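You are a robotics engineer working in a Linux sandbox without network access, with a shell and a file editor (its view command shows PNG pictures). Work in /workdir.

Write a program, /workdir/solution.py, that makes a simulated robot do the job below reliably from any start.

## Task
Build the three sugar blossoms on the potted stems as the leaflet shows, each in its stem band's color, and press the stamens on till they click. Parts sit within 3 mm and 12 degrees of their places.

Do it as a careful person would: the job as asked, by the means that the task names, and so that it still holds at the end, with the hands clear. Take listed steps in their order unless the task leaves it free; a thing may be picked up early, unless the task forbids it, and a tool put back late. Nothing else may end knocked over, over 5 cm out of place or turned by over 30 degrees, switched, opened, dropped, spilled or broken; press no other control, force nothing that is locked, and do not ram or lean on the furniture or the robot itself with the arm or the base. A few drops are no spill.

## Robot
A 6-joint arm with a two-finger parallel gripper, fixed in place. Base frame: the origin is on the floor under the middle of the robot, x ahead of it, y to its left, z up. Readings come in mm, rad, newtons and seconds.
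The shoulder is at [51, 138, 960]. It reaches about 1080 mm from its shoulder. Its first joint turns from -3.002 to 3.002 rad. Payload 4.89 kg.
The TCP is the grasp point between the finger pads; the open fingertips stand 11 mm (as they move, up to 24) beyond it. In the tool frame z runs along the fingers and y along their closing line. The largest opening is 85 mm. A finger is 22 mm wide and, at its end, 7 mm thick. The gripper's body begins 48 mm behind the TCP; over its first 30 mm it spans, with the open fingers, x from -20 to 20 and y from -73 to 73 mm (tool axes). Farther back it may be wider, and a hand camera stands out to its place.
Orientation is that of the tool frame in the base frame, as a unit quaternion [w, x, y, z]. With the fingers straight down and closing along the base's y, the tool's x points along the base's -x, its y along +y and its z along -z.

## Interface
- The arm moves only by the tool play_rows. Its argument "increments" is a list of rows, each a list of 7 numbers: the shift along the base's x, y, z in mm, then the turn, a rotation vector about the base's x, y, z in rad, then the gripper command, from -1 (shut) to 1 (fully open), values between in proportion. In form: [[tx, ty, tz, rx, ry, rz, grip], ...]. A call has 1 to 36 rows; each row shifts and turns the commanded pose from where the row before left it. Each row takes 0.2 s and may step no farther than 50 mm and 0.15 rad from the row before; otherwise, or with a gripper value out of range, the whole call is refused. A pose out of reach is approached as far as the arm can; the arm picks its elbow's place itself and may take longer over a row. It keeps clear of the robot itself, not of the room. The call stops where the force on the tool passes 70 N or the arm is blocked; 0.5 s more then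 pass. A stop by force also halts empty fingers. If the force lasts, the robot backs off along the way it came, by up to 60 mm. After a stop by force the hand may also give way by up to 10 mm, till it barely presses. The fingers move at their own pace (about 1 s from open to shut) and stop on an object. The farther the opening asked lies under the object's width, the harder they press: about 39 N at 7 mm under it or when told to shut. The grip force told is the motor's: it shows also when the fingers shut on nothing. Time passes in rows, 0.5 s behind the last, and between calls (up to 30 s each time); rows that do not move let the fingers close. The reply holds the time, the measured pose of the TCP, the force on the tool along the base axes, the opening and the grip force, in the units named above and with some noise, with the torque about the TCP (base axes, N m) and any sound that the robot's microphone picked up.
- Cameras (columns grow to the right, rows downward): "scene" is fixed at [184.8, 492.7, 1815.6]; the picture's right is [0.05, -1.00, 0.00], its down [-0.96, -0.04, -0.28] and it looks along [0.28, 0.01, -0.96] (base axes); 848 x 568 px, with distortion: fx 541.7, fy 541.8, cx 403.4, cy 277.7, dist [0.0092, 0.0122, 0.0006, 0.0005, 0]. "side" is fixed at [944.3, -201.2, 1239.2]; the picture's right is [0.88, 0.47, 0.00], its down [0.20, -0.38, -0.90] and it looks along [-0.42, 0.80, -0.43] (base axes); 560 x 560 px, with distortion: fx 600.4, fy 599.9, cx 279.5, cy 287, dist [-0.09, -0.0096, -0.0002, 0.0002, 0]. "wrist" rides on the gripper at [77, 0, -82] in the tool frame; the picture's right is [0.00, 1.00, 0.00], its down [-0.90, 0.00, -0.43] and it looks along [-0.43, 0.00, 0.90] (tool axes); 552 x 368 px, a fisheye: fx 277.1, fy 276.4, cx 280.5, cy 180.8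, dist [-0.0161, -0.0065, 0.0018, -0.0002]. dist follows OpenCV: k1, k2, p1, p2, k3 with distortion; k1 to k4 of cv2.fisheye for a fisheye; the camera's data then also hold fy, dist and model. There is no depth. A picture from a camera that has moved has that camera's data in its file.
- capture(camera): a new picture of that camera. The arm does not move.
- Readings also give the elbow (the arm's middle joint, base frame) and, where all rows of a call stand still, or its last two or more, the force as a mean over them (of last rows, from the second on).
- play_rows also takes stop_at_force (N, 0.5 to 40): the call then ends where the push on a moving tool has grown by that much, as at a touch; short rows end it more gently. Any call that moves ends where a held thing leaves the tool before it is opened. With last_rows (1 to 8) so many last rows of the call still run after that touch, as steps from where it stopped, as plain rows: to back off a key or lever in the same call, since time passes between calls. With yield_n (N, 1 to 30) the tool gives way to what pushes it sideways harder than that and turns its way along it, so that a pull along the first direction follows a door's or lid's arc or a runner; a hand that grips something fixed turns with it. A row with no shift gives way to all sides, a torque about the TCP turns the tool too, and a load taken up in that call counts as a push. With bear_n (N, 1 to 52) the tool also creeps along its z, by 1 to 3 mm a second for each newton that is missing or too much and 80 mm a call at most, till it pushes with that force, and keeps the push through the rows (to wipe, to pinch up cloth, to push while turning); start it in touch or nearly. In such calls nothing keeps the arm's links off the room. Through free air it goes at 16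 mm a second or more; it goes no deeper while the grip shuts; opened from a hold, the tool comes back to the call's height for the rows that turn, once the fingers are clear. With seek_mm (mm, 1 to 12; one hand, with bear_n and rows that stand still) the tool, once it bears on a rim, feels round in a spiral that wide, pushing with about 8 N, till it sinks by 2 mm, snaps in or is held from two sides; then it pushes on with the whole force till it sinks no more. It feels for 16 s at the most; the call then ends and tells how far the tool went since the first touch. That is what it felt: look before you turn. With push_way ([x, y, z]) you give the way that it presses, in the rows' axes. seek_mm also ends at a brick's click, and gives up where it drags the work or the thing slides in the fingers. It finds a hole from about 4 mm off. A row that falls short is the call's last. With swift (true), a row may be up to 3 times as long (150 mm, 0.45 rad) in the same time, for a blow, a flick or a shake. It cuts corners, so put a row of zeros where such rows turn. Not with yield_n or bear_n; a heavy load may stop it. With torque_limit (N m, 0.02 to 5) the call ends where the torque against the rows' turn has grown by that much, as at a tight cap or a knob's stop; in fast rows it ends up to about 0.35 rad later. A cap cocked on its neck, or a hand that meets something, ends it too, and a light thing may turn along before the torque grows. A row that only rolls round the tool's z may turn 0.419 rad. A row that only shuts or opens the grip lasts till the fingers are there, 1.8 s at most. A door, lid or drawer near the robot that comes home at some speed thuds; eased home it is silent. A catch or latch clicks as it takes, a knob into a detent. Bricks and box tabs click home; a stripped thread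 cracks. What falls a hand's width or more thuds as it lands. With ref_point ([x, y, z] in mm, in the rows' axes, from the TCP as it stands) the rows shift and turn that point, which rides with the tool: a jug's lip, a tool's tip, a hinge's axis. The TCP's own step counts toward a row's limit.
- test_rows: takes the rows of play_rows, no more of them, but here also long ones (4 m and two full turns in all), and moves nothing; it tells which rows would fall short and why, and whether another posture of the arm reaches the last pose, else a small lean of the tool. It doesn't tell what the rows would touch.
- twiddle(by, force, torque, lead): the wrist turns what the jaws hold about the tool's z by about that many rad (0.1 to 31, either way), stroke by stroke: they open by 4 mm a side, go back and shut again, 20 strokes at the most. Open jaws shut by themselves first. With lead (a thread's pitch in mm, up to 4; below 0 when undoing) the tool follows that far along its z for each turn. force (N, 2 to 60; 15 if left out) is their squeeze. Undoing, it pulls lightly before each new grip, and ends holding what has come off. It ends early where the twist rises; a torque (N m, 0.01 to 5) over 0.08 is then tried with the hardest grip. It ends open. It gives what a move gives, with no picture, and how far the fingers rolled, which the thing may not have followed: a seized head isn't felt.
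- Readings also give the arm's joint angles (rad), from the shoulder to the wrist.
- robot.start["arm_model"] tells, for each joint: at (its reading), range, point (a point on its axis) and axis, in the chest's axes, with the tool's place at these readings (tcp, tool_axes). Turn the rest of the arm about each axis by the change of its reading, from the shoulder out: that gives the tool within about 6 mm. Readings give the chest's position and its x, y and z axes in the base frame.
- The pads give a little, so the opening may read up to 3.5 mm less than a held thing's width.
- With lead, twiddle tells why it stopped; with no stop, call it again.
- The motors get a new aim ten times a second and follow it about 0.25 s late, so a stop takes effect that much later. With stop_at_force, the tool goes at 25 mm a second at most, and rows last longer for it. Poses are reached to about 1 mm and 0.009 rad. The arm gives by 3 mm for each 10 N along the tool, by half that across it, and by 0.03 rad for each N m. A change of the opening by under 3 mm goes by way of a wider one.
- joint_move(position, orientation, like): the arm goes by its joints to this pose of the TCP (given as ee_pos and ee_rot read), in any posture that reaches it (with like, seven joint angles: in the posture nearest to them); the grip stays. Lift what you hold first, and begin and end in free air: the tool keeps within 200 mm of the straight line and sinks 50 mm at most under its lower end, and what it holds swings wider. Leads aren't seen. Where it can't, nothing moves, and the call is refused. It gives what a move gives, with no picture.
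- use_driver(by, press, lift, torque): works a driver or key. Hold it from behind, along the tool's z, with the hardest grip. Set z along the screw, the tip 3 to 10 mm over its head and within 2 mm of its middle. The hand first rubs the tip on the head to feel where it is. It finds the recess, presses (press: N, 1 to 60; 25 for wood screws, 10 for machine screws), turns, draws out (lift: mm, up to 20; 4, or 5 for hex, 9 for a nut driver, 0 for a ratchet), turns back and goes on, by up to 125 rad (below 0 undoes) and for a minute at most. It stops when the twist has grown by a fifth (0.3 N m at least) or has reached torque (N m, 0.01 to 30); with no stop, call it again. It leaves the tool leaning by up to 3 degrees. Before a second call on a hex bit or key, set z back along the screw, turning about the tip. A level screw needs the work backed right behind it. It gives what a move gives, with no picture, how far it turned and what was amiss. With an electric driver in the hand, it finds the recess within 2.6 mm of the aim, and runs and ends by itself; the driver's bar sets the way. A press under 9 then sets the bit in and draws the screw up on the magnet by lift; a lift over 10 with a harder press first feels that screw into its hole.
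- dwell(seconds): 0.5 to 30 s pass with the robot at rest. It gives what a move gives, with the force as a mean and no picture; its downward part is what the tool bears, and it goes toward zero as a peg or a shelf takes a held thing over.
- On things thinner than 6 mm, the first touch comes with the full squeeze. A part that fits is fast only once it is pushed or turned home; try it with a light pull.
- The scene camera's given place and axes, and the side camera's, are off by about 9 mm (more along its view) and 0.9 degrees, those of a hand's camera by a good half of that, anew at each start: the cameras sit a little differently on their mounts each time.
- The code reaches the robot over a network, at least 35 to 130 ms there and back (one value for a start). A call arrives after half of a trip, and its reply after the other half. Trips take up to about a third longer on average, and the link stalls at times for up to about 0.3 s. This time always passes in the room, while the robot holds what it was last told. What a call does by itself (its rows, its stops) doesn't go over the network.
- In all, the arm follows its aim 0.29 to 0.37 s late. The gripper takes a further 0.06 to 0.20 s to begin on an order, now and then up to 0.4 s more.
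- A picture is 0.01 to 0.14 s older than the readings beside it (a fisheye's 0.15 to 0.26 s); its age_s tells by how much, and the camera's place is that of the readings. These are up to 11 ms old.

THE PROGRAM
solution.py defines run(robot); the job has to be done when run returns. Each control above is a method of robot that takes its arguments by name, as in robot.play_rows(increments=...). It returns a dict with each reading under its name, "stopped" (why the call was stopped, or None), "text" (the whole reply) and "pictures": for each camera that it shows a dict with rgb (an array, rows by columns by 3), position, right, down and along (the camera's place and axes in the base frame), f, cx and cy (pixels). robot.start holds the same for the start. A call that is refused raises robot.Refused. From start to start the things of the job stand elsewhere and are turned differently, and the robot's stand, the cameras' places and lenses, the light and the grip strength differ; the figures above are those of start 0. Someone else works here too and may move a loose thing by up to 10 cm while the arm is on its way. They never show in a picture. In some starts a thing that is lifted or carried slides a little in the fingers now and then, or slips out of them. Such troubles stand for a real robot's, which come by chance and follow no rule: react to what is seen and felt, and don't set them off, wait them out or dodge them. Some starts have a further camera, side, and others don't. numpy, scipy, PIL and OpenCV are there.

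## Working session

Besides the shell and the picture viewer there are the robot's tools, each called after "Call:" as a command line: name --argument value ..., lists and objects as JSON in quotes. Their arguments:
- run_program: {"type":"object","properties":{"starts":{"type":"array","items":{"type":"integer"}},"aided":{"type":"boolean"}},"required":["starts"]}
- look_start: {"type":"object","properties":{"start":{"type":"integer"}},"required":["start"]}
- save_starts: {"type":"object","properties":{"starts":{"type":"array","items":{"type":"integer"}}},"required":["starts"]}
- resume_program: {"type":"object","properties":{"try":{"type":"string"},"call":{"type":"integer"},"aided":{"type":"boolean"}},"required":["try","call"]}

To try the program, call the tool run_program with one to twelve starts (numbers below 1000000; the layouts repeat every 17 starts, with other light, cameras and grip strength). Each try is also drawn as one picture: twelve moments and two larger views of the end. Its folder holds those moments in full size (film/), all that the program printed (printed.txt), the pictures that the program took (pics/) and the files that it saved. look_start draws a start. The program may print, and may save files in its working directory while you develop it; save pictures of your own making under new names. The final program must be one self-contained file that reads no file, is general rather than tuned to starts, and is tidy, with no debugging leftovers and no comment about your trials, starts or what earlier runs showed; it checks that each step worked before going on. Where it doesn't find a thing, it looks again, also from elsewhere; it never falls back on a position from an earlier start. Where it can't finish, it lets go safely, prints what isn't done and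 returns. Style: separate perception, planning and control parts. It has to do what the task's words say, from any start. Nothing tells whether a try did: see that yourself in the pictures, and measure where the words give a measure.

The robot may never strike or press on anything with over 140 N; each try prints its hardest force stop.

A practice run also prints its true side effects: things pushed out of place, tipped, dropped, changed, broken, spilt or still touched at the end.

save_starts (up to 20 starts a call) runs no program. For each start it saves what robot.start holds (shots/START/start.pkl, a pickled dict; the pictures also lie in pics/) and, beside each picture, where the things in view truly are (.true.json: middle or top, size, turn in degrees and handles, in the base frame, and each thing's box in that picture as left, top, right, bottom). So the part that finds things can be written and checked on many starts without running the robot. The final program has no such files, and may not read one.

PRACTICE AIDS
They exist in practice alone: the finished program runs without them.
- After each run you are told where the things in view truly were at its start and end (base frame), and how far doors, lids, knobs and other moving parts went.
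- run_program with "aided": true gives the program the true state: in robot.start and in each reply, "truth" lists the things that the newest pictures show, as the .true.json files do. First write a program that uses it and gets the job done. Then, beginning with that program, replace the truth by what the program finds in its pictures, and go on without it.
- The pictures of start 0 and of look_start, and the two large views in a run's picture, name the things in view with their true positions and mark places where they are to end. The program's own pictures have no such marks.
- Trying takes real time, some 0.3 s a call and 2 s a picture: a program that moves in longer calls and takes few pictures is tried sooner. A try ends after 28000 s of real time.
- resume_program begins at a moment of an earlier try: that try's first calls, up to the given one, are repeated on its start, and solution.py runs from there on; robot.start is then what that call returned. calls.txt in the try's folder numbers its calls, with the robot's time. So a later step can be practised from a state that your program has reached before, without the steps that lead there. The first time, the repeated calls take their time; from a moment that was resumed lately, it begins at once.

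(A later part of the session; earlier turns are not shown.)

```bash
cd /workdir; cat src/15_things.py src/20_view.py
```

```text
DESK_HEIGHT = 750.0
POST_HEIGHT = 25.0          # the parts wait on pins, this far above the desk
BORE = 2.5
SPINDLE = 37.0              # from a stem's collar to its tip
COLLARS = np.array([[76.1, 0.0, 144.2], [0.0, 20.0, 164.2], [-76.1, 0.0, 134.2]])     # in the pot's frame
BOWL = upright((0, 4, 0))
RIM_HEIGHT, SOIL_HEIGHT = 64.7, 60.0
STALKS = np.array([[(10, 2, 60), (34, 0, 81), (53, 0, 93), (68, 0, 104), (76, 0, 118)],
                   [(0, 8, 60), (0, 8, 94), (0, 13, 113), (0, 17, 132), (0, 19, 141)],
                   [(-10, 3, 60), (-34, 0, 78), (-54, 0, 88), (-70, 0, 97), (-76, 0, 109)]], float)
BOARD_BOX = np.array([(-134.0, -74.0, 0.0), (134.0, 91.0, 8.5)])
LEAFLET_SIZE = (420.0, 300.0)
DESK_EDGE, CLUTTER = -150.0, 140.0      # from the boards' row: where the desk ends, and where other things may stand
PETAL_COLOURS = ("purple", "pink", "white")

LEAF = [(2.2, 5.3, 1.5), (6.0, 8.0, 2.5), (9.0, 12.0, 3.5), (10.6, 18.0, 4.3), (9.4, 24.0, 4.6),
        (6.1, 30.0, 4.8), (2.9, 34.0, 4.9), (0.0, 37.3, 5.1)]
SEPAL = [(2.3, 6.5, 8.8), (3.7, 7.5, 9.6), (4.7, 9.5, 10.5), (3.7, 11.5, 10.9), (2.2, 13.0, 11.1), (0.0, 14.4, 11.3)]
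LARGE_PETAL = [(14.2, 19.6, 10.6), (13.6, 21.7, 11.0), (12.6, 23.8, 11.7), (11.2, 25.3, 12.1), (9.6, 26.4, 12.4),
               (7.9, 27.5, 12.7), (6.0, 28.3, 12.8), (4.0, 28.6, 12.8), (2.0, 28.2, 12.4), (0.0, 27.3, 12.0)]
SMALL_PETAL = [(10.8, 14.8, 10.9), (10.3, 16.6, 11.8), (9.6, 18.0, 12.5), (8.4, 19.0, 12.8), (7.2, 19.8, 13.1),
               (5.9, 20.5, 13.3), (4.5, 21.0, 13.4), (3.0, 21.0, 13.2), (1.4, 20.7, 12.8), (0.0, 20.2, 12.3)]

# A part's frame has its origin under the hub. Built as the leaflet shows, its axes are the pot's.
# period: its symmetry; seat: its height above the collar. It is gripped along its y: span is its
# extent there, level the height at which the pads touch and depth how far the fingertips pass that.
# righting: the tilt from which it still falls upright; faintest: the least edge score at which it counts as seen.
Kind = namedtuple("Kind", "name period seat span level depth righting faintest")
LEAVES = Kind("leaf pair", 180.0, 0.8, (-37.0, 37.0), 5.0, 12.0, 70.0, 0.28)
CALYX = Kind("calyx", 72.0, 6.8, (-11.8, 14.5), 11.3, 9.0, 25.0, 0.17)
LARGE_RING = Kind("large ring", 72.0, 17.5, (-26.7, 28.2), 12.8, 12.0, 90.0, 0.17)
SMALL_RING = Kind("small ring", 72.0, 23.5, (-20.6, 19.9), 13.3, 8.0, 90.0, 0.12)
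STAMEN = Kind("stamen", 360.0 / 7, 29.5, (-6.3, 6.3), 10.0, 3.5, 25.0, 0.13)
STEPS = (LEAVES, CALYX, LARGE_RING, SMALL_RING, STAMEN)

# The pins of the two boards: kind, x, y.
BOARDS = {
    "board of greens": [(LEAVES, x, 42) for x in (-90, 0, 90)] + [(CALYX, x, -42) for x in (-112.5, -67.5, -22.5)]
                       + [(STAMEN, x, -42) for x in (22.5, 67.5, 112.5)],
    "board of petals": [(LARGE_RING, x, 42) for x in (-90, 0, 90)] + [(SMALL_RING, x, -42) for x in (-90, 0, 90)],
}


@functools.lru_cache(maxsize=None)
def part_shape(kind, colour):
    if kind is LEAVES:
        beside = [(x, y, 4) for x in (-19, 19) for y in (-18, 18)] + [(0, -46, 4), (0, 46, 4)]
        return hub(5.6, 5.2, colour).add(blade_ring(LEAF, 2, (0, 12, 2.5), colour, 24)).add_spots(beside, colour, -1)
    if kind is CALYX:
        shape = hub(6.8, 10.4, colour).add(blade_ring(SEPAL, 5, (0, 8, 8.5), colour, 8))
        return shape.add_spots(circle(21, 10, 8), colour, -1)
    if kind is STAMEN:
        shape = Shape().add_tube(-0.4, 11, 5.8, colour).add_rim(5.8, -0.4, colour).add_rim(2, -0.4, colour, hole=True)
        return shape.add_spots(circle(2.5, 8, 5), colour).add_spots(circle(17, 8, 6), colour, -1)
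    petal, first, radius = (LARGE_PETAL, 0, 29) if kind is LARGE_RING else (SMALL_PETAL, 180, 21.5)
    shape = hub(5.7, 5.4, "pale" if colour == "white" else colour)
    return shape.add(blade_ring(petal, 5, (0, 0, 1.0), colour, 12, first)).add_spots(circle(radius + 8, 12, 10), colour, -1)


def stem_shape(colour):
    """Band, collar and spindle, with the origin on top of the collar."""
    shape = Shape().add_tube(-21.7, -2.8, 4.7, colour).add_rim(4.7, -21.7, colour)
    shape.add_tube(-2.8, 0, 5.7, "green").add_rim(5.7, 0, "green").add_rim(5.7, -2.8, "green")
    shape.add_tube(0, 33, 1.75, "green").add_tube(33, 36, 1.75, "green", 1.1).add_rim(1.1, 36, "green")
    shape.add_spots([(0, 0, z) for z in (-20, -17, -14, -11)], colour)
    return shape.add_spots([(0, 0, z) for z in (-1, 6, 14, 22, 30)], "green")


def bowl_shape():
    shape = Shape().add_rim(50, RIM_HEIGHT, "white").add_rim(45, RIM_HEIGHT, "white", hole=True)
    shape.add_strip(circle(38, 0, 20), circle(49, RIM_HEIGHT - 1, 20))
    shape.add_spots(np.r_[circle(15, SOIL_HEIGHT, 4), circle(31, SOIL_HEIGHT, 10)], "soil")
    shape.add_spots(circle(47.5, RIM_HEIGHT, 10), "white").add_spots(circle(64, SOIL_HEIGHT, 10), "soil", -1)
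    return shape.add_spots(circle(28, SOIL_HEIGHT, 5), "white", -1)


def pot_shape(colours):
    shape = Shape().add(bowl_shape(), BOWL)
    for collar, colour in zip(COLLARS, colours):
        shape.add(stem_shape(colour), upright(collar))
    return shape


def grid(low, high, step):
    axes = [np.linspace(a, b, int((b - a) / step) + 2) if b > a else [a] for a, b in zip(low, high)]
    return np.stack(np.meshgrid(*axes), axis=-1).reshape(-1, 3)


@functools.lru_cache(maxsize=None)
def part_solid(kind, cell=3.0):
    shape = Shape().add(part_shape(kind, "green"))
    if kind is STAMEN:
        shape.add_tube(15.5, 17.5, 5.8, "yellow")
    return shape.cloud(cell)


def middle_of(kind):
    points = part_solid(kind)
    return np.array([0, 0, (points[:, 2].min() + points[:, 2].max()) / 2])


def radius_of(kind):
    return np.linalg.norm(part_solid(kind) - middle_of(kind), axis=1).max()


def pot_solid():
    """Points on the pot and its stems, to keep the hand off."""
    wall = [circle(38 + 12 * z / RIM_HEIGHT, z, 56) for z in np.linspace(0, RIM_HEIGHT, 11)] + [circle(45, RIM_HEIGHT, 56)]
    bowl = carry(BOWL, np.concatenate(wall + [circle(radius, SOIL_HEIGHT, radius) for radius in range(6, 45, 6)]))
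    stalks = [resample(stalk, 24) + offset for stalk in STALKS for offset in 2.5 * np.r_[np.eye(3), -np.eye(3)]]
    stems = [collar + circle(4.7 if z < 0 else 1.8, z, 6) for collar in COLLARS for z in np.linspace(-24, SPINDLE, 16)]
    return np.concatenate([bowl] + stalks + stems)


def board_solid(pins):
    top = grid((*BOARD_BOX[0, :2], BOARD_BOX[1, 2]), BOARD_BOX[1], 7)
    posts = [circle(4.5 if z <= POST_HEIGHT else 1.5, z, 6) + (x, y, 0) for _, x, y in pins for z in (13, 19, 25, 29)]
    return np.concatenate([top] + posts)


def finger_reach(opening):
    """How far the fingertips stand beyond the TCP."""
    return np.sqrt(57.0 ** 2 - (opening / 2 - 5.5) ** 2) - 33.0


def finger_boxes(opening):
    """Both fingers as boxes (low corner, high corner) in the tool's frame."""
    inner, tip = opening / 2, finger_reach(opening)
    side = np.array([[(-11, inner, tip - 38), (11, inner + 7.5, tip)],
                     [(-8, inner + 1, tip - 50), (8, inner + 14, tip - 9)],
                     [(-14, min(inner, 14), tip - 100), (14, inner + 28, tip - 44)]])
    return np.r_[side, np.sort(side * [1, -1, 1], axis=1)]


# Palm, wrist and camera.
HAND_BOXES = np.array([[(-20, -73, -78), (20, 73, -48)], [(-45, -55, -250), (45, 55, -78)],
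                       [(40, -24, -130), (104, 24, -72)]], float)


def finger_faces(opening):
    shape = Shape()
    for low, high in finger_boxes(opening):
        shape.add_box(low, high)
    return shape.faces


# ======================================================================================
# Perception
# ======================================================================================

# Colour classes: log(red / green) and log(blue / green), and their spreads.
CHROMA = {
    "green": ((-0.29, -0.72), (0.18, 0.29)),
    "soil": ((-0.14, -0.43), (0.12, 0.15)),
    "yellow": ((0.20, -1.40), (0.13, 0.38)),
    "white": ((0.03, -0.14), (0.10, 0.13)),
    "pale": ((-0.02, -0.30), (0.11, 0.20)),
    "pink": ((0.56, 0.10), (0.22, 0.16)),
    "purple": ((0.21, 0.42), (0.14, 0.22)),
}
PAPER = np.array([0.06, -0.12])
NO_FACES = np.zeros((0, 3, 3))


def sample(image, pixels):
    pixels = pixels.astype(np.float32)
    return cv2.remap(image, pixels[..., 0], pixels[..., 1], cv2.INTER_LINEAR)


class View:
    """One picture, with the camera's pose and the faces (the hand's, say) that stand in its way."""

    def __init__(self, picture):
        self.rgb = picture["rgb"].astype(np.float32)
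        self.fisheye = picture.get("model") == "fisheye"
        self.focal = np.array([picture["f"], picture.get("fy", picture["f"])])
        self.centre = np.array([picture["cx"], picture["cy"]])
        self.dist = np.array(picture.get("dist", np.zeros(5)), float)
        axes = np.array([picture["right"], picture["down"], picture["along"]], float).T
        self.given_pose = make_pose(picture["position"], Rotation.from_matrix(axes).as_matrix())
        self.pose = self.given_pose
        self.cast = np.zeros(2)
        self.obstacles = NO_FACES
        self.shaded = False         # whether what matters in it may be too dark to show its colour
        self.cache = {}

    def placed(self, pose, obstacles):
        """The same picture for work in the tool's frame, in the shade of the hand."""
        other = copy.copy(self)
        other.pose, other.obstacles, other.shaded, other.cache = pose, obstacles, True, {}
        return other

    @property
    def eye(self):
        return self.pose[:3, 3]

    def project(self, points):
        local = (points - self.eye) @ self.pose[:3, :3]
        flat, depth, k = local[..., :2], local[..., 2:], self.dist
        off_axis = np.maximum(np.linalg.norm(flat, axis=-1, keepdims=True), 1e-9)
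        angle = np.arctan2(off_axis, depth)
        if self.fisheye:
            image = flat / off_axis * angle * np.polyval(np.r_[k[3::-1], 1], angle ** 2)
        else:
            image = flat / np.maximum(depth, 1e-3)
            r2, mixed = np.sum(image ** 2, axis=-1, keepdims=True), np.prod(image, axis=-1, keepdims=True)
            image = (image * np.polyval([k[4], k[1], k[0], 1], r2) + 2 * mixed * k[2:4]
                     + (r2 + 2 * image ** 2) * k[3:1:-1])
        return np.where(angle < (1.02 if self.fisheye else 0.95), self.centre + self.focal * image, -100.0)

    def local_rays(self, pixels):
        matrix = np.array([[self.focal[0], 0, self.centre[0]], [0, self.focal[1], self.centre[1]], [0, 0, 1]])
        undistort = cv2.fisheye.undistortPoints if self.fisheye else cv2.undistortPoints
        flat = undistort(np.array(pixels, float).reshape(-1, 1, 2), matrix, self.dist).reshape(-1, 2)
        return unit(np.c_[flat, np.ones(len(flat))])

    def point_at(self, pixels, height):
        rays = self.local_rays(pixels) @ self.pose[:3, :3].T
        return self.eye + rays * (height - self.eye[2]) / np.minimum(rays[:, 2:], -1e-3)

    def shows(self, pixels, margin=4):
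        rows, columns = self.rgb.shape[:2]
        return np.all((pixels > margin) & (pixels < (columns - margin, rows - margin)), axis=-1)

    def sees(self, points, obstacles=NO_FACES, slack=1.0):
        """Which points lie in the picture and are not hidden."""
        seen = self.shows(self.project(points))
        seen[seen] = unobstructed(self.eye, points[seen], np.r_[self.obstacles, obstacles], slack)
        return seen

    def cached(self, key, make):
        if key not in self.cache:
            self.cache[key] = make()
        return self.cache[key]

    def clear_part(self):
        """A mask of the pixels that look past the obstacles and through the lens."""
        def make():
            rows, columns = self.rgb.shape[:2]
            pixels = np.mgrid[2:columns:4, 2:rows:4].T
            points = carry(self.pose, 2000 * self.local_rays(pixels))
            clear = self.shows(self.project(points), 0) & unobstructed(self.eye, points, self.obstacles)
            return cv2.resize(clear.reshape(pixels.shape[:2]).astype(np.float32), (columns, rows))
        return self.cached("clear", make)

    def chroma(self):
        def make():
            tone = np.log(cv2.GaussianBlur(self.rgb, (0, 0), 0.8) + 2)
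            return tone[..., ::2] - tone[..., 1:2] - self.cast.astype(np.float32)
        return self.cached("chroma", make)

    def likeness(self, colour):
        """How well each pixel fits a colour class, from 0 to 1."""
        def make():
            if colour == "petal":
                return np.max([self.likeness(name) for name in PETAL_COLOURS], axis=0)
            mean, spread = np.array(CHROMA[colour], np.float32)
            distance = np.sum(((self.chroma() - mean) / spread) ** 2, axis=-1)
            lit = np.clip(self.rgb.max(axis=-1) / 3 - 1, 0, 1)
            likeness = lit / (1 + (distance / 2) ** 2)
            if self.shaded:
                brightness = cv2.blur(self.rgb.mean(axis=-1), (2, 2)) / np.percentile(self.rgb, 75)
                likeness = np.maximum(likeness, 0.7 * np.clip(2 - 3.3 * brightness, 0, 1).astype(np.float32))
            return likeness
        return self.cached(colour, make)

    def gradients(self):
        """Relative changes of brightness and hue per pixel, along the columns and along the rows."""
        def make():
            sharp = cv2.GaussianBlur(self.rgb, (0, 0), 0.7)
            level = cv2.GaussianBlur(self.rgb, (0, 0), 2.5) + 10
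            mix = np.array([[0.33, 0.34, 0.33], [1.3, -1.3, 0.0], [-0.5, -0.5, 1.0]], np.float32)
            return [(cv2.Sobel(sharp, cv2.CV_32F, dx, 1 - dx) / (8 * level)) @ mix.T for dx in (1, 0)]
        return self.cached("gradients", make)


def unobstructed(eye, points, faces, slack=1.0):
    """Which points the eye sees past the triangles."""
    if not len(faces) or not len(points):
        return np.ones(len(points), bool)
    rays, corners = points - eye, faces - eye
    rays = (rays - slack * unit(rays)).astype(np.float32)
    walls = np.cross(corners, np.roll(corners, -1, axis=1))
    volume = np.sum(walls[:, 0] * corners[:, 2], axis=1)
    walls = (walls / np.where(np.abs(volume) < 1e-6, np.inf, volume)[:, None, None]).astype(np.float32)
    clear = []
    for block in np.array_split(rays, len(rays) * len(faces) // 500000 + 1):
        a, b, c = (block @ walls[:, side].T for side in range(3))
        clear.append(~np.any((a > 0) & (b > 0) & (c > 0) & (a + b + c > 1), axis=1))
    return np.concatenate(clear)


Probes = namedtuple("Probes", "points slopes weights offsets strengths pixels normals")
Fit = namedtuple("Fit", "pose score seen spread")
Freedom = namedtuple("Freedom", "twists search doubt")


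def probe_edges(view, shape, pose, obstacles, reach):
    """Looks across each visible piece of the outline for the picture's edges, up to reach pixels off."""
    pieces, colours = shape.outline(carry(inverse(pose), view.eye))
    points, steps, inward = carry(pose, pieces[:, 0]), pieces[:, 1] @ pose[:3, :3].T, pieces[:, 2] @ pose[:3, :3].T
    keep = view.sees(points, np.r_[carry(pose, shape.faces), obstacles])
    if not keep.any():
        return None
    points, steps, inward, colours = points[keep], steps[keep], inward[keep], colours[keep]
    pixels = view.project(points)
    jacobian = np.stack([view.project(points + 0.01 * axis) - pixels for axis in np.eye(3)], axis=-1) / 0.01
    along = np.einsum("nij,nj->ni", jacobian, steps)
    tangents = unit(along)
    normals = tangents[:, ::-1] * [1, -1]
    depth = np.einsum("ni,nij,nj->n", normals, jacobian, inward)
    normals *= np.where(depth > 0, -1, 1)[:, None]
    weights = np.minimum(np.linalg.norm(along, axis=1) / 2.5, 1)

    grid = np.arange(-reach - 2, reach + 2.1, 0.5)
    lines = pixels[:, None] + grid[:, None] * normals[:, None]
    gx, gy = (sum(sample(image, lines + side * tangents[:, None]) for side in (-0.8, 0.8)) / 2
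              for image in view.gradients())
    across = np.linalg.norm(gx * normals[:, :1, None] + gy * normals[:, 1:, None], axis=-1)
    askew = np.linalg.norm(gx * tangents[:, :1, None] + gy * tangents[:, 1:, None], axis=-1)
    hue = np.zeros_like(across)
    for colour in set(colours):
        hue[colours == colour] = sample(view.likeness(colour), lines[colours == colour])

    before, here, after = across[:, 3:-5], across[:, 4:-4], across[:, 5:-3]
    peak = (here > before) & (here >= after)
    offsets = grid[4:-4] + 0.25 * (before - after) / np.minimum(before - 2 * here + after, -1e-9) * peak
    strengths = (peak * here ** 2 / (here ** 2 + 0.05 ** 2 + 2 * askew[:, 4:-4] ** 2)
                 * (0.12 + 0.88 * hue[:, 1:-7]) * (1 - 0.5 * hue[:, 8:]))
    best = np.argsort(-strengths, axis=1)[:, :5]
    return Probes(points, np.einsum("ni,nij->nj", normals, jacobian), weights, np.take_along_axis(offsets, best, 1),
                  np.take_along_axis(strengths, best, 1), pixels, normals)


def edge_match(probes, moves, width):
    """For outline pieces moved by so many pixels: how well each meets an edge, and where that edge lies."""
    votes = probes.strengths * np.exp(-0.5 * ((probes.offsets - moves[:, None]) / width) ** 2)
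    best = np.argmax(votes, axis=1)[:, None]
    return np.take_along_axis(votes, best, 1)[:, 0], np.take_along_axis(probes.offsets, best, 1)[:, 0]


def search_edges(probes, jacobian, search, cost):
    """The move, on a grid within +-search, that lays the most outline on edges."""
    pace = np.percentile(np.abs(jacobian), 90, axis=0) * search
    step = max(0.7, (np.prod(2 * pace[pace > 0.5] + 1) / 12000) ** (1 / max(np.sum(pace > 0.5), 1)))
    axes = [np.linspace(-s, s, 2 * int(p / step + 0.5) + 1) if p > step / 2 else [0.0] for s, p in zip(search, pace)]
    moves = np.stack(np.meshgrid(*axes), axis=-1).reshape(-1, len(search))
    limit = int(np.abs(probes.offsets).max()) + 4
    grid = np.arange(-limit, limit + 0.1, 0.5)
    table = np.stack([edge_match(probes, np.full(len(jacobian), at), 0.5 + 0.6 * step)[0] for at in grid], axis=1)
    table = (table * probes.weights[:, None]).astype(np.float32)
    index = np.clip((moves @ jacobian.T).astype(np.float32) * 2 + (2 * limit + 0.5), 0, len(grid) - 1).astype(np.int32)
    return moves[np.argmax(table[np.arange(len(table)), index].sum(axis=1) - cost(moves))]


def fit_edges(shape, pose, views, freedom, obstacles=NO_FACES):
    """Moves a shape so that its outline lies on the edges in the views.

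    freedom holds the twists that the shape may make (rows; outer axes), how far to search along each
    and how far the first pose is in doubt along each.
    """
    twists, search, doubt = (np.array(item, float) for item in freedom)
    total, size = np.zeros(len(twists)), np.linalg.norm(shape.edges[:, 0], axis=1).max()
    travel = np.linalg.norm(search * (np.linalg.norm(twists[:, :3], axis=1) + size * np.linalg.norm(twists[:, 3:], axis=1)))
    for wide in (True, False, False):
        found = [probe_edges(view, shape, pose, obstacles,
                             int(np.clip(view.focal[0] * travel / np.linalg.norm(pose[:3, 3] - view.eye), 4, 24))
                             if wide else 3) for view in views]
        if not any(found):
            return Fit(pose, 0.0, 0.0, doubt)
        probes = Probes(*(np.concatenate(field) for field in zip(*filter(None, found))))
        jacobian = np.c_[probes.slopes, np.cross(probes.points - pose[:3, 3], probes.slopes)] @ twists.T
        move = np.zeros(len(twists))
        if wide:
            move = search_edges(probes, jacobian, search, lambda moves: 0.3 * np.sum((moves / doubt) ** 2, axis=1))
        for width in (1.4, 1.0, 1.0) if wide else (1.0, 0.7, 0.7, 0.7):
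            votes, offsets = edge_match(probes, jacobian @ move, width)
            weighted = jacobian.T * (probes.weights * votes) / 0.5 ** 2
            information = weighted @ jacobian + np.diag(doubt ** -2)
            move = np.linalg.solve(information, weighted @ offsets - total / doubt ** 2)
        pose, total = twisted(pose, move @ twists), total + move
    seen = probes.weights.sum()
    return Fit(pose, probes.weights @ votes / max(seen, 8), seen, np.sqrt(np.diag(np.linalg.inv(information))))
```

```bash
cd /workdir; cat src/25_find.py src/27_loose.py
```

```text
def planar(search, turn_search, height_doubt=0.05):
    """The freedom of a thing that stands upright."""
    spin = np.radians(turn_search)
    return Freedom(np.eye(6)[[0, 1, 2, 5]], [search, search, 0, spin], [search, search, height_doubt, spin + 1e-4])


def colour_score(shape, pose, views, obstacles=NO_FACES):
    """How much better the shape's spots show its colours than its gaps do, and what share of them is seen."""
    points, signs, colours = carry(pose, shape.spots[:, :3]), shape.spots[:, 3], np.array(shape.spot_colours)
    sums, counts = np.zeros(len(points)), np.zeros(len(points))
    for view in views:
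        seen, pixels = view.sees(points, np.r_[carry(pose, shape.faces), obstacles], 8.0), view.project(points)
        for colour in set(colours[seen]):
            chosen = seen & (colours == colour)
            sums[chosen] += sample(view.likeness(colour), pixels[None, chosen])[0]
        counts += seen
    spot, gap = (sums[signs == sign].sum() / max(counts[signs == sign].sum(), 1) for sign in (1, -1))
    return spot - gap, np.mean(counts[signs > 0] > 0)


def find_by_colour(shape, views, centre, radius, step, yaws):
    """The upright pose within radius of centre, with one of the yaws, at which the shape's colours fit best."""
    spots = shape.spots
    weights = spots[:, 3] / np.where(spots[:, 3] > 0, np.sum(spots[:, 3] > 0), np.sum(spots[:, 3] < 0))
    inner, border = int(radius / step), int(np.linalg.norm(spots[:, :2], axis=1).max() / step) + 2
    axis = step * np.arange(-inner - border, inner + border + 1)
    plane = np.stack(np.meshgrid(axis, axis, [0.0], indexing="ij"), axis=-1)[:, :, 0] + centre
    levels = 6 * np.round(spots[:, 2] / 6)
    maps = {}
    for level in set(levels):
        pixels = [view.project(plane + level * UP) for view in views]
        seen = [view.shows(at) * sample(view.clear_part(), at) for view, at in zip(views, pixels)]
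        for colour in set(itertools.compress(shape.spot_colours, levels == level)):
            total = sum(sample(view.likeness(colour), at) * mask for view, at, mask in zip(views, pixels, seen))
            maps[colour, level] = cv2.GaussianBlur(total / np.maximum(sum(seen), 1), (0, 0), 0.7)
    best, size = (-np.inf, None), 2 * inner + 1
    for yaw in yaws:
        cells = border + np.round(spots[:, :3] @ turn("z", yaw).T / step).astype(int)
        total = sum(np.float32(weight) * maps[colour, level][i:i + size, j:j + size]
                    for weight, colour, level, (i, j, _) in zip(weights, shape.spot_colours, levels, cells))
        i, j = np.unravel_index(np.argmax(total), total.shape)
        if total[i, j] > best[0]:
            best = total[i, j], upright(plane[border + i, border + j], yaw)
    return best


def find_upright(shape, views, guess, radius, spin):
    """Searches by colour within radius and spin of a guess, first coarsely and then finely."""
    _, pose = find_by_colour(shape, views, guess[:3, 3], radius, 4.0, yaw_of(guess) + np.arange(-spin, spin, 4.0))
    return find_by_colour(shape, views, pose[:3, 3], 8, 1.5, yaw_of(pose) + np.arange(-5, 5.1, 1.0))


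def read_colours(shapes_by_colour, poses, views):
    """Gives each of three things another of the three petal colours."""
    scores = [{colour: colour_score(shapes_by_colour(colour), pose, views)[0] for colour in PETAL_COLOURS}
              for pose in poses]
    return max(itertools.permutations(PETAL_COLOURS),
               key=lambda colours: sum(score[colour] for score, colour in zip(scores, colours)))


def key_points(view):
    grey = np.log(view.rgb.mean(axis=-1) + 8)
    grey = np.clip(128 + 170 * (grey - cv2.GaussianBlur(grey, (0, 0), 12)), 0, 255).astype(np.uint8)
    mask = cv2.erode((view.clear_part() > 0.9).astype(np.uint8), np.ones((13, 13)))
    points, marks = cv2.SIFT_create(1500, contrastThreshold=0.02, enable_precise_upscale=True).detectAndCompute(grey, mask)
    if len(points) < 2:
        return None
    return view.local_rays([point.pt for point in points]), np.sqrt(marks / marks.sum(axis=1, keepdims=True))


Matches = namedtuple("Matches", "views rays")


def match_views(views):
    """Pairs of views that show the same small mark, and the rays to it in the two cameras' frames."""
    found = [key_points(view) for view in views]
    pairs, rays = [], []
    for i, j in itertools.combinations([index for index, points in enumerate(found) if points], 2):
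        for near, far in cv2.BFMatcher().knnMatch(found[i][1], found[j][1], k=2):
            if near.distance < 0.75 * far.distance:
                pairs.append((i, j))
                rays.append((found[i][0][near.queryIdx], found[j][0][near.trainIdx]))
    return Matches(np.array(pairs, int).reshape(-1, 2), np.array(rays).reshape(-1, 2, 3))


def matched_rays(matches, poses):
    """For cameras at these poses: the first camera's place, the way to the second, and both rays."""
    first, second = poses[matches.views[:, 0]], poses[matches.views[:, 1]]
    a, b = (np.einsum("nij,nj->ni", pose[:, :3, :3], matches.rays[:, side]) for side, pose in enumerate((first, second)))
    return first[:, :3, 3], second[:, :3, 3] - first[:, :3, 3], a, b


def calibrate_mount(views, matches):
    """How the hand camera really sits relative to its given pose, or None if the matches do not tell."""
    given = np.array([view.given_pose for view in views])

    def epipolar_errors(twist):
        _, baseline, a, b = matched_rays(matches, given @ twisted(np.eye(4), twist))
        planes = np.cross(unit(baseline), a), np.cross(unit(baseline), b)
        return views[0].focal[0] * np.sum(planes[0] * b, axis=1) / np.sqrt(np.sum(np.square(planes), axis=(0, 2)) + 1e-9)

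    twist, usual = np.zeros(6), np.array([4, 4, 4, 0.01, 0.01, 0.01])
    for limit, scale in ((15, 2.0), (3, 0.5), (1.2, 0.3)):
        good = np.abs(epipolar_errors(twist)) < limit
        twist = least_squares(lambda x: np.r_[epipolar_errors(x)[good], 0.2 * x / usual], twist,
                              loss="cauchy", f_scale=scale, x_scale=usual).x
    return twisted(np.eye(4), twist) if good.sum() >= 80 and np.all(np.abs(twist) < 6 * usual) else None


def find_leaflet(views, matches):
    """Points that cover the leaflet: the slanted plane on which most of the raised marks lie."""
    eye, baseline, a, b = matched_rays(matches, np.array([view.pose for view in views]))
    normal = np.cross(a, b)
    parallax = np.linalg.norm(normal, axis=1)
    along = np.sum(np.cross(baseline, b) * normal, axis=1) / np.maximum(parallax, 1e-6) ** 2
    points = eye + along[:, None] * a
    points = points[(parallax > 0.15) & (np.abs(np.sum(baseline * unit(normal), axis=1)) < 0.003 * along)
                    & (points[:, 2] > DESK_HEIGHT + 20)]
    if len(points) < 30:
        return np.zeros((0, 3))
    trios = points[np.random.default_rng(0).integers(len(points), size=(300, 3))]
    normals = unit(np.cross(trios[:, 1] - trios[:, 0], trios[:, 2] - trios[:, 0]))
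    near = np.abs(points @ normals.T - np.sum(normals * trios[:, 0], axis=1)) < 2.5
    points = points[near[:, np.argmax(near.sum(axis=0) * (np.abs(np.abs(normals[:, 2]) - 0.5) < 0.3))]]
    middle = points.mean(axis=0)
    normal = np.linalg.svd(points - middle, full_matrices=False)[2][2]
    across = unit(np.cross(UP, normal * np.sign(normal[2])))
    upward = np.cross(normal * np.sign(normal[2]), across)
    sheet = make_pose(middle - upward * (middle[2] - DESK_HEIGHT) / upward[2], np.c_[across, upward, np.cross(across, upward)])
    left, right = np.percentile(carry(inverse(sheet), points)[:, 0], [0.5, 99.5])
    width, height = LEAFLET_SIZE
    return carry(sheet, grid((min(right - width + 10, left), 0, 0), (max(left + width - 10, right), height, 0), 10))


def colour_cast(views, leaflet):
    """The tint of light and camera, from the leaflet's paper."""
    tints = [sample(view.chroma(), view.project(leaflet[None, view.sees(leaflet)]))[0]
             for view in views if view.sees(leaflet).any()]
    return np.clip(np.median(np.concatenate(tints), axis=0) - PAPER, -0.2, 0.2) if tints else np.zeros(2)


class Part:
    """A sugar part.

    local is its pose on its stand, or in the base frame while it has none. While that is not known either,
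    way holds the place at which it was lost, or the ends of that stretch.
    """

    def __init__(self, kind, colour, stand, local):
        self.kind, self.colour, self.stand, self.local = kind, colour, stand, local
        self.way = None

    def __str__(self):
        return f"{self.colour} {self.kind.name}"

    @property
    def shape(self):
        return part_shape(self.kind, self.colour)

    @property
    def pose(self):
        return self.stand.pose @ self.local if self.stand else self.local

    def put(self, stand, pose):
        self.stand, self.local = stand, inverse(stand.pose) @ pose if stand else pose

    def lose(self, *way):
        self.stand, self.local, self.way = None, None, np.array(way)


class Stand:
    """A loose thing that carries parts: the pot or a board."""

    def __init__(self, name, body, solid):
        self.name, self.body, self.solid, self.pose = name, body, solid, None


class Scene:
    """What is known of the pot, the boards and the parts."""

    def __init__(self):
        self.pot = Stand("pot", pot_shape(["petal"] * 3), pot_solid())
        self.bands = None
        self.boards = [Stand(name, Shape(), board_solid(pins)) for name, pins in BOARDS.items()]
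        self.leaflet = np.zeros((0, 3))
        plain = {LEAVES: "green", CALYX: "green", STAMEN: "yellow"}
        self.parts = [Part(kind, plain.get(kind, "petal"), board, upright((x, y, POST_HEIGHT)))
                      for board in self.boards for kind, x, y in BOARDS[board.name]]

    def parts_on(self, stand, but=None):
        return [part for part in self.parts if part.stand is stand and part is not but]

    def shape_of(self, stand, but=None):
        shape = Shape().add(stand.body)
        for part in self.parts_on(stand, but):
            shape.add(part.shape, part.local, gaps=stand is not self.pot)
        return shape

    def solid(self, but=None):
        """Points on all that the hand has to keep off."""
        stands = [carry(stand.pose, stand.solid) for stand in [self.pot] + self.boards]
        parts = [carry(part.pose, part_solid(part.kind)) for part in self.parts if part is not but and part.local is not None]
        return np.concatenate(stands + parts + [self.leaflet])

    def faces_near(self, place):
        """The faces of the parts that may hide something at a place."""
        return np.concatenate([NO_FACES] + [carry(part.pose, part.shape.faces) for part in self.parts
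                                            if part.local is not None and np.linalg.norm(part.pose[:3, 3] - place) < 80])

    def coloured(self):
        """The things whose places are known, as (colour, points)."""
        things = [(part.colour, carry(part.pose, part_solid(part.kind))) for part in self.parts if part.local is not None]
        pot = carry(self.pot.pose, self.pot.solid)
        stems = pot[:, 2] > DESK_HEIGHT + 100
        things += [(colour, np.r_[pot[stems], self.leaflet]) for colour in ("green", "yellow") + PETAL_COLOURS]
        return things + [("white", pot[~stems])]

    def resting_places(self, centre, radius):
        """Rows of points where a part may have come to rest: low down round a centre, and on the pot."""
        low = grid(centre + (-radius, -radius, 6), centre + (radius, radius, 6), 4)
        low = low[carry(inverse(self.workplace()), low)[:, 1] > DESK_EDGE] + np.arange(0, 33, 8)[:, None, None] * UP
        high = carry(self.pot.pose, grid((-105, -45, 66), (105, 50, 200), 4.5))
        points = np.r_[low.reshape(-1, 3), high[np.linalg.norm(high[:, :2] - centre[:2], axis=1) < radius]]
        return points[:len(points) // 100 * 100].reshape(-1, 100, 3)

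    def workplace(self):
        """A frame on the desk between the boards, with x along their row and y away from the desk's edge."""
        first, second = (board.pose for board in self.boards)
        row = first[:3, 3] - second[:3, 3]
        return upright((first[:3, 3] + second[:3, 3]) / 2, bearing(row * np.sign(row @ first[:3, 0])))

    def collar(self, stem):
        return self.pot.pose @ upright(COLLARS[stem])

    def seat(self, kind, stem):
        return self.collar(stem) @ upright(kind.seat * UP)

    def discover(self, stand, views, guess, radius, spin=180):
        """Searches for a stand round a guess; tells whether it was found."""
        score, pose = find_upright(self.shape_of(stand), views, guess, radius, spin)
        note("discover", stand.name, score, pose[:3, 3], yaw_of(pose))
        return score > 0.22 and self.confirm(stand, views, pose, 0.17)

    def confirm(self, stand, views, pose, least=0.22):
        """Fits a stand near a pose and keeps the fit if both its edges and its colours agree with the views."""
        shape = self.shape_of(stand)
        if not len(shape.edges):
            return False
        fit = fit_edges(shape, pose, views, planar(4, 3, 1.0 if stand.pose is None else 0.05))
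        score, share = colour_score(shape, fit.pose, views)
        note("confirm", stand.name, "edge", fit.score, fit.seen, "colour", score, share, fit.pose[:3, 3], yaw_of(fit.pose))
        if fit.score < least or score < 0.35 or (share < 0.15 and fit.seen < 100):
            return False
        stand.pose = fit.pose
        return True

    def stays(self, stand, view):
        """Whether a close view shows a stand where it was."""
        fit = fit_edges(self.shape_of(stand), stand.pose, [view], planar(3, 2))
        note("stays", stand.name, fit.score, fit.seen, twist_between(stand.pose, fit.pose)[[0, 1, 5]] * [1, 1, 57])
        return fit.score > 0.14

    def track(self, stand, views):
        """Follows a stand that may have been moved, in views from all round. A board is known by the parts left on it."""
        if stand is self.pot:
            return self.discover(stand, views, stand.pose, 140) or self.confirm(stand, views, stand.pose, 0.17)
        return (self.confirm(stand, views, stand.pose, 0.17)
                or len(self.parts_on(stand)) > 1 and self.discover(stand, views, stand.pose, 140, spin=72))

    def read_band_colours(self, views):
        self.bands = read_colours(stem_shape, [self.collar(stem) for stem in range(3)], views)
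        self.pot.body = pot_shape(self.bands)

    def read_ring_colours(self, views):
        for kind in (LARGE_RING, SMALL_RING):
            rings = [part for part in self.parts if part.kind is kind]
            colours = read_colours(functools.partial(part_shape, kind), [ring.pose for ring in rings], views)
            for ring, colour in zip(rings, colours):
                ring.colour = colour

    def measure_part(self, part, views, height_search=0.0):
        """Fits an upright part at any spin; returns the fit, or None if the views do not show it there."""
        others = carry(part.stand.pose, self.shape_of(part.stand, but=part).faces) if part.stand else NO_FACES
        spins = [0.0] if part.kind is STAMEN else np.arange(0, part.kind.period, 12.0 if part.kind.period < 90 else 20.0)
        search = [2.5, 2.5, height_search, 0 if part.kind is STAMEN else np.radians(10)]
        freedom = Freedom(np.eye(6)[[0, 1, 2, 5]], search, [2, 2, 0.3 + height_search, 1e-4 + 2 * search[3]])
        start = upright(part.pose[:3, 3], yaw_of(part.pose))
        fits = [fit_edges(part.shape, start @ upright((0, 0, 0), wrap(spin, part.kind.period)), views, freedom, others)
                for spin in spins]
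        fit = max(fits, key=lambda fit: fit.score)
        score, share = colour_score(part.shape, fit.pose, views, others)
        note("part", part, "edge", fit.score, fit.seen, "colour", score, share, "moved", fit.pose[:3, 3] - start[:3, 3],
             wrap(yaw_of(fit.pose) - yaw_of(start), part.kind.period), np.array([f.score for f in fits]))
        return fit if fit.score > part.kind.faintest and (score > 0.25 or part.stand is self.pot) else None

    def spin_error(self, part):
        return abs(wrap(yaw_of(part.pose) - yaw_of(self.pot.pose), part.kind.period)) * (part.kind is not STAMEN)

    def measure_spindle(self, stem, views):
        """The collar's pose, from that stem's own outline."""
        parts = Shape()
        for part in self.parts_on(self.pot):
            parts.add(part.shape, part.pose)
        collar = self.collar(stem)
        fit = fit_edges(stem_shape(self.bands[stem]), collar, views,
                        Freedom(np.eye(6)[:3], [1.5, 1.5, 0], [0.7, 0.7, 0.3]), parts.faces)
        note("spindle", stem, "edge", fit.score, fit.seen, "moved", fit.pose[:3, 3] - collar[:3, 3], fit.spread)
        return fit.pose


def measure_held(part, held, view, fresh):
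    """Fits a held part's pose in the tool's frame, from a view in that frame.

    One camera cannot tell a shift across the pads from one along them. A part that was just gripped is
    as high as it stood; later it moves by sliding down, or by tipping about the line between the pads.
    """
    down = unit(-held[:3, 2] * (1, 0, 1))
    twists = np.r_[np.eye(6)[:1], [np.r_[down, 0, 0, 0]], np.eye(6)[[1, 4, 3, 5]]]
    search = [2.5, 0, 0.8, 0, 0, 0] if fresh else [0, 2, 0, 0.15, 0, 0]
    doubt = [1.5, 0.15, 0.6, 0.04, 0.02, 0.05] if fresh else [0.15, 2, 0.3, 0.08, 0.02, 0.05]
    count = 3 if part.kind is STAMEN else 6
    starts = [shifted(held, slide * down) for slide in ([0] if fresh else [0, 4, 8, 12, -4])]
    if not fresh and part.kind is not STAMEN:
        pads = carry(held, part.kind.level * UP)
        starts += [make_pose(pads, turn("y", angle)) @ shifted(held, -pads) for angle in (-20, 20)]
    fits = [fit_edges(part.shape, start, [view], Freedom(twists[:count], search[:count], doubt[:count])) for start in starts]
    fit = max(fits, key=lambda fit: fit.score * (1.25 if fit is fits[0] else 1))
    note("held", part, fresh, "edge", fit.score, np.array([f.score for f in fits]), twist_between(held, fit.pose) * [1, 1, 1, 57, 57, 57])
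    return fit


def paint(view, points, width):
    """A mask of the pixels round the points; width is in mm."""
    mask = np.zeros(view.rgb.shape[:2], np.float32)
    pixels = view.project(points)
    seen = view.shows(pixels, 0)
    if not seen.any():
        return mask
    mask[pixels[seen, 1].astype(int), pixels[seen, 0].astype(int)] = 1
    size = int(width * view.focal[0] / np.median(np.linalg.norm(points[seen] - view.eye, axis=1))) // 2 * 2 + 3
    return cv2.dilate(mask, np.ones((size, size)))


def unexplained(view, colour, known):
    """A mask of the pixels that show neither the hand nor one of the known (colour, points) of this colour."""
    mask = view.clear_part()
    for other, points in known:
        if other == colour:
            mask = mask * (1 - paint(view, points, 4 if len(points) < 1000 else 10))
    return mask


def colour_in_space(views, known, colour, points, blur):
    """How well all the views that see each point agree that it has the colour, and how many see it."""
    total = count = np.zeros(points.shape[:-1])
    for view in views:
        sigma = blur * view.focal[0] / np.linalg.norm(points.reshape(-1, 3).mean(axis=0) - view.eye)
        image = cv2.GaussianBlur(view.likeness(colour) * unexplained(view, colour, known), (0, 0), sigma)
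        pixels = view.project(points)
        seen = view.shows(pixels) * sample(view.clear_part(), pixels)
        total, count = total + seen * np.log(sample(image, pixels) + 0.06), count + seen
    return np.maximum(np.exp(total / np.maximum(count, 1e-3)) - 0.06, 0) * (count > 0.5), count


def spot_loose(part, now, at_first, points):
    """Those of the points that show the part's colour and did not at first, the likeliest first.

    now and at_first each hold views and the things known in them.
    """
    blur = min(radius_of(part.kind) / 3, 6)
    (colour, count), (before, _) = (colour_in_space(*sight, part.colour, points, blur) for sight in (now, at_first))
    scores, points = ((colour - before) * np.clip(count - 1, 0, 1.5)).ravel(), points.reshape(-1, 3)
    places, least = [], 0.05
    while len(places) < 4 and scores.max() > least:
        peak = np.argmax(scores)
        distances = np.linalg.norm((points - points[peak]) * (1, 1, 0.4), axis=1)
        note("candidate", part, scores.max(), points[peak], colour.flat[peak], before.ravel()[distances < 20].max())
        if before.ravel()[distances < 20].max() < 0.6 * colour.flat[peak]:
            places.append(points[peak])
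            least = max(least, scores[peak] / 4)
        scores[distances < 12 + radius_of(part.kind)] = 0
    return places


def all_attitudes(kind):
    """Turns that cover every way that a part may lie; a stamen rests on its side or on an end."""
    tilts, spins = (3, [0]) if kind is STAMEN else (9, np.arange(0, kind.period, 18))
    return [turn("ZYZ", [way, tilt, spin - way]) for tilt in np.linspace(0, 180, tilts) for spin in spins
            for way in np.linspace(0, 360, int(15 * np.sin(np.radians(tilt))) + 1, endpoint=False)]


def match_silhouettes(part, views, known, place):
    """For each attitude, the pose near a place in which the part best covers its colour, with a score up to 1."""
    size = radius_of(part.kind)
    cell, reach = size / 14, 0.6 * size + 6
    body = part_solid(part.kind, round(cell * 0.8, 1)) - middle_of(part.kind)
    shifts = grid(-reach * np.ones(3), reach * np.ones(3), cell)
    slack = int(1.8 * reach / cell) + 1
    patches = []
    for view in views:
        across = unit(np.cross(place - view.eye, view.pose[:3, 0]))
        axes = np.array([across, unit(np.cross(place - view.eye, across))])
        pixels = view.project(place + cell * np.mgrid[-slack - 15:slack + 16, -slack - 15:slack + 16].transpose(1, 2, 0) @ axes)
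        worth = (np.minimum(2 * view.likeness(part.colour), 1) - 0.4) * unexplained(view, part.colour, known)
        patches.append((axes, sample(worth, pixels), tuple(np.round(shifts @ axes.T / cell + slack).astype(int).T)))
    matches = []
    for attitude in all_attitudes(part.kind):
        total, area = 0, 0
        for axes, patch, cells in patches:
            mask = np.zeros((31, 31), np.float32)
            mask[tuple(np.round(body @ (axes @ attitude).T / cell + 15).astype(int).T)] = 1
            total, area = total + cv2.matchTemplate(patch, mask, cv2.TM_CCORR)[cells], area + mask.sum()
        pose = make_pose(place + shifts[np.argmax(total)] - attitude @ middle_of(part.kind), attitude)
        matches.append((total.max(), total.max() / (0.6 * area), pose))
    return [match[1:] for match in sorted(matches, key=lambda match: -match[0])]


def fit_loose(part, views, known, obstacles, place):
    """How well the views show a part that lies anyhow near a place, and its pose."""
    starts = []
    for cover, pose in match_silhouettes(part, views, known, place):
        alike = [other for _, other in starts if other[:3, 2] @ pose[:3, 2] > 0.6]
        if len(alike) < 5 and len(starts) < 16:
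            starts.append((cover, pose))
    fits = []
    for cover, pose in starts:
        turns = UP[None] if part.kind is STAMEN else pose[:3, :3].T
        twists = np.r_[np.eye(6)[:3], np.c_[np.cross(turns, -pose[:3, :3] @ middle_of(part.kind)), turns]]
        search = np.r_[1.5, 1.5, 2.5, 0.2, 0.2, 0.17][:len(twists)]
        for share in (1, 0.4):
            fit = fit_edges(part.shape, pose, views, Freedom(twists, share * search, 2 * search), obstacles)
            pose = fit.pose
        fits.append((fit.score + min(0.3 * cover, fit.score), cover, fit))
    score, cover, fit = max(fits, key=lambda entry: entry[0])
    note("loose", part, "cover", cover, "edge", fit.score, carry(fit.pose, middle_of(part.kind)), tilt_of(fit.pose),
         sorted({(round(tilt_of(f.pose) / 10) * 10, round(float(w), 2)) for w, _, f in fits}, key=lambda x: -x[1])[:5])
    return score, fit.pose
```

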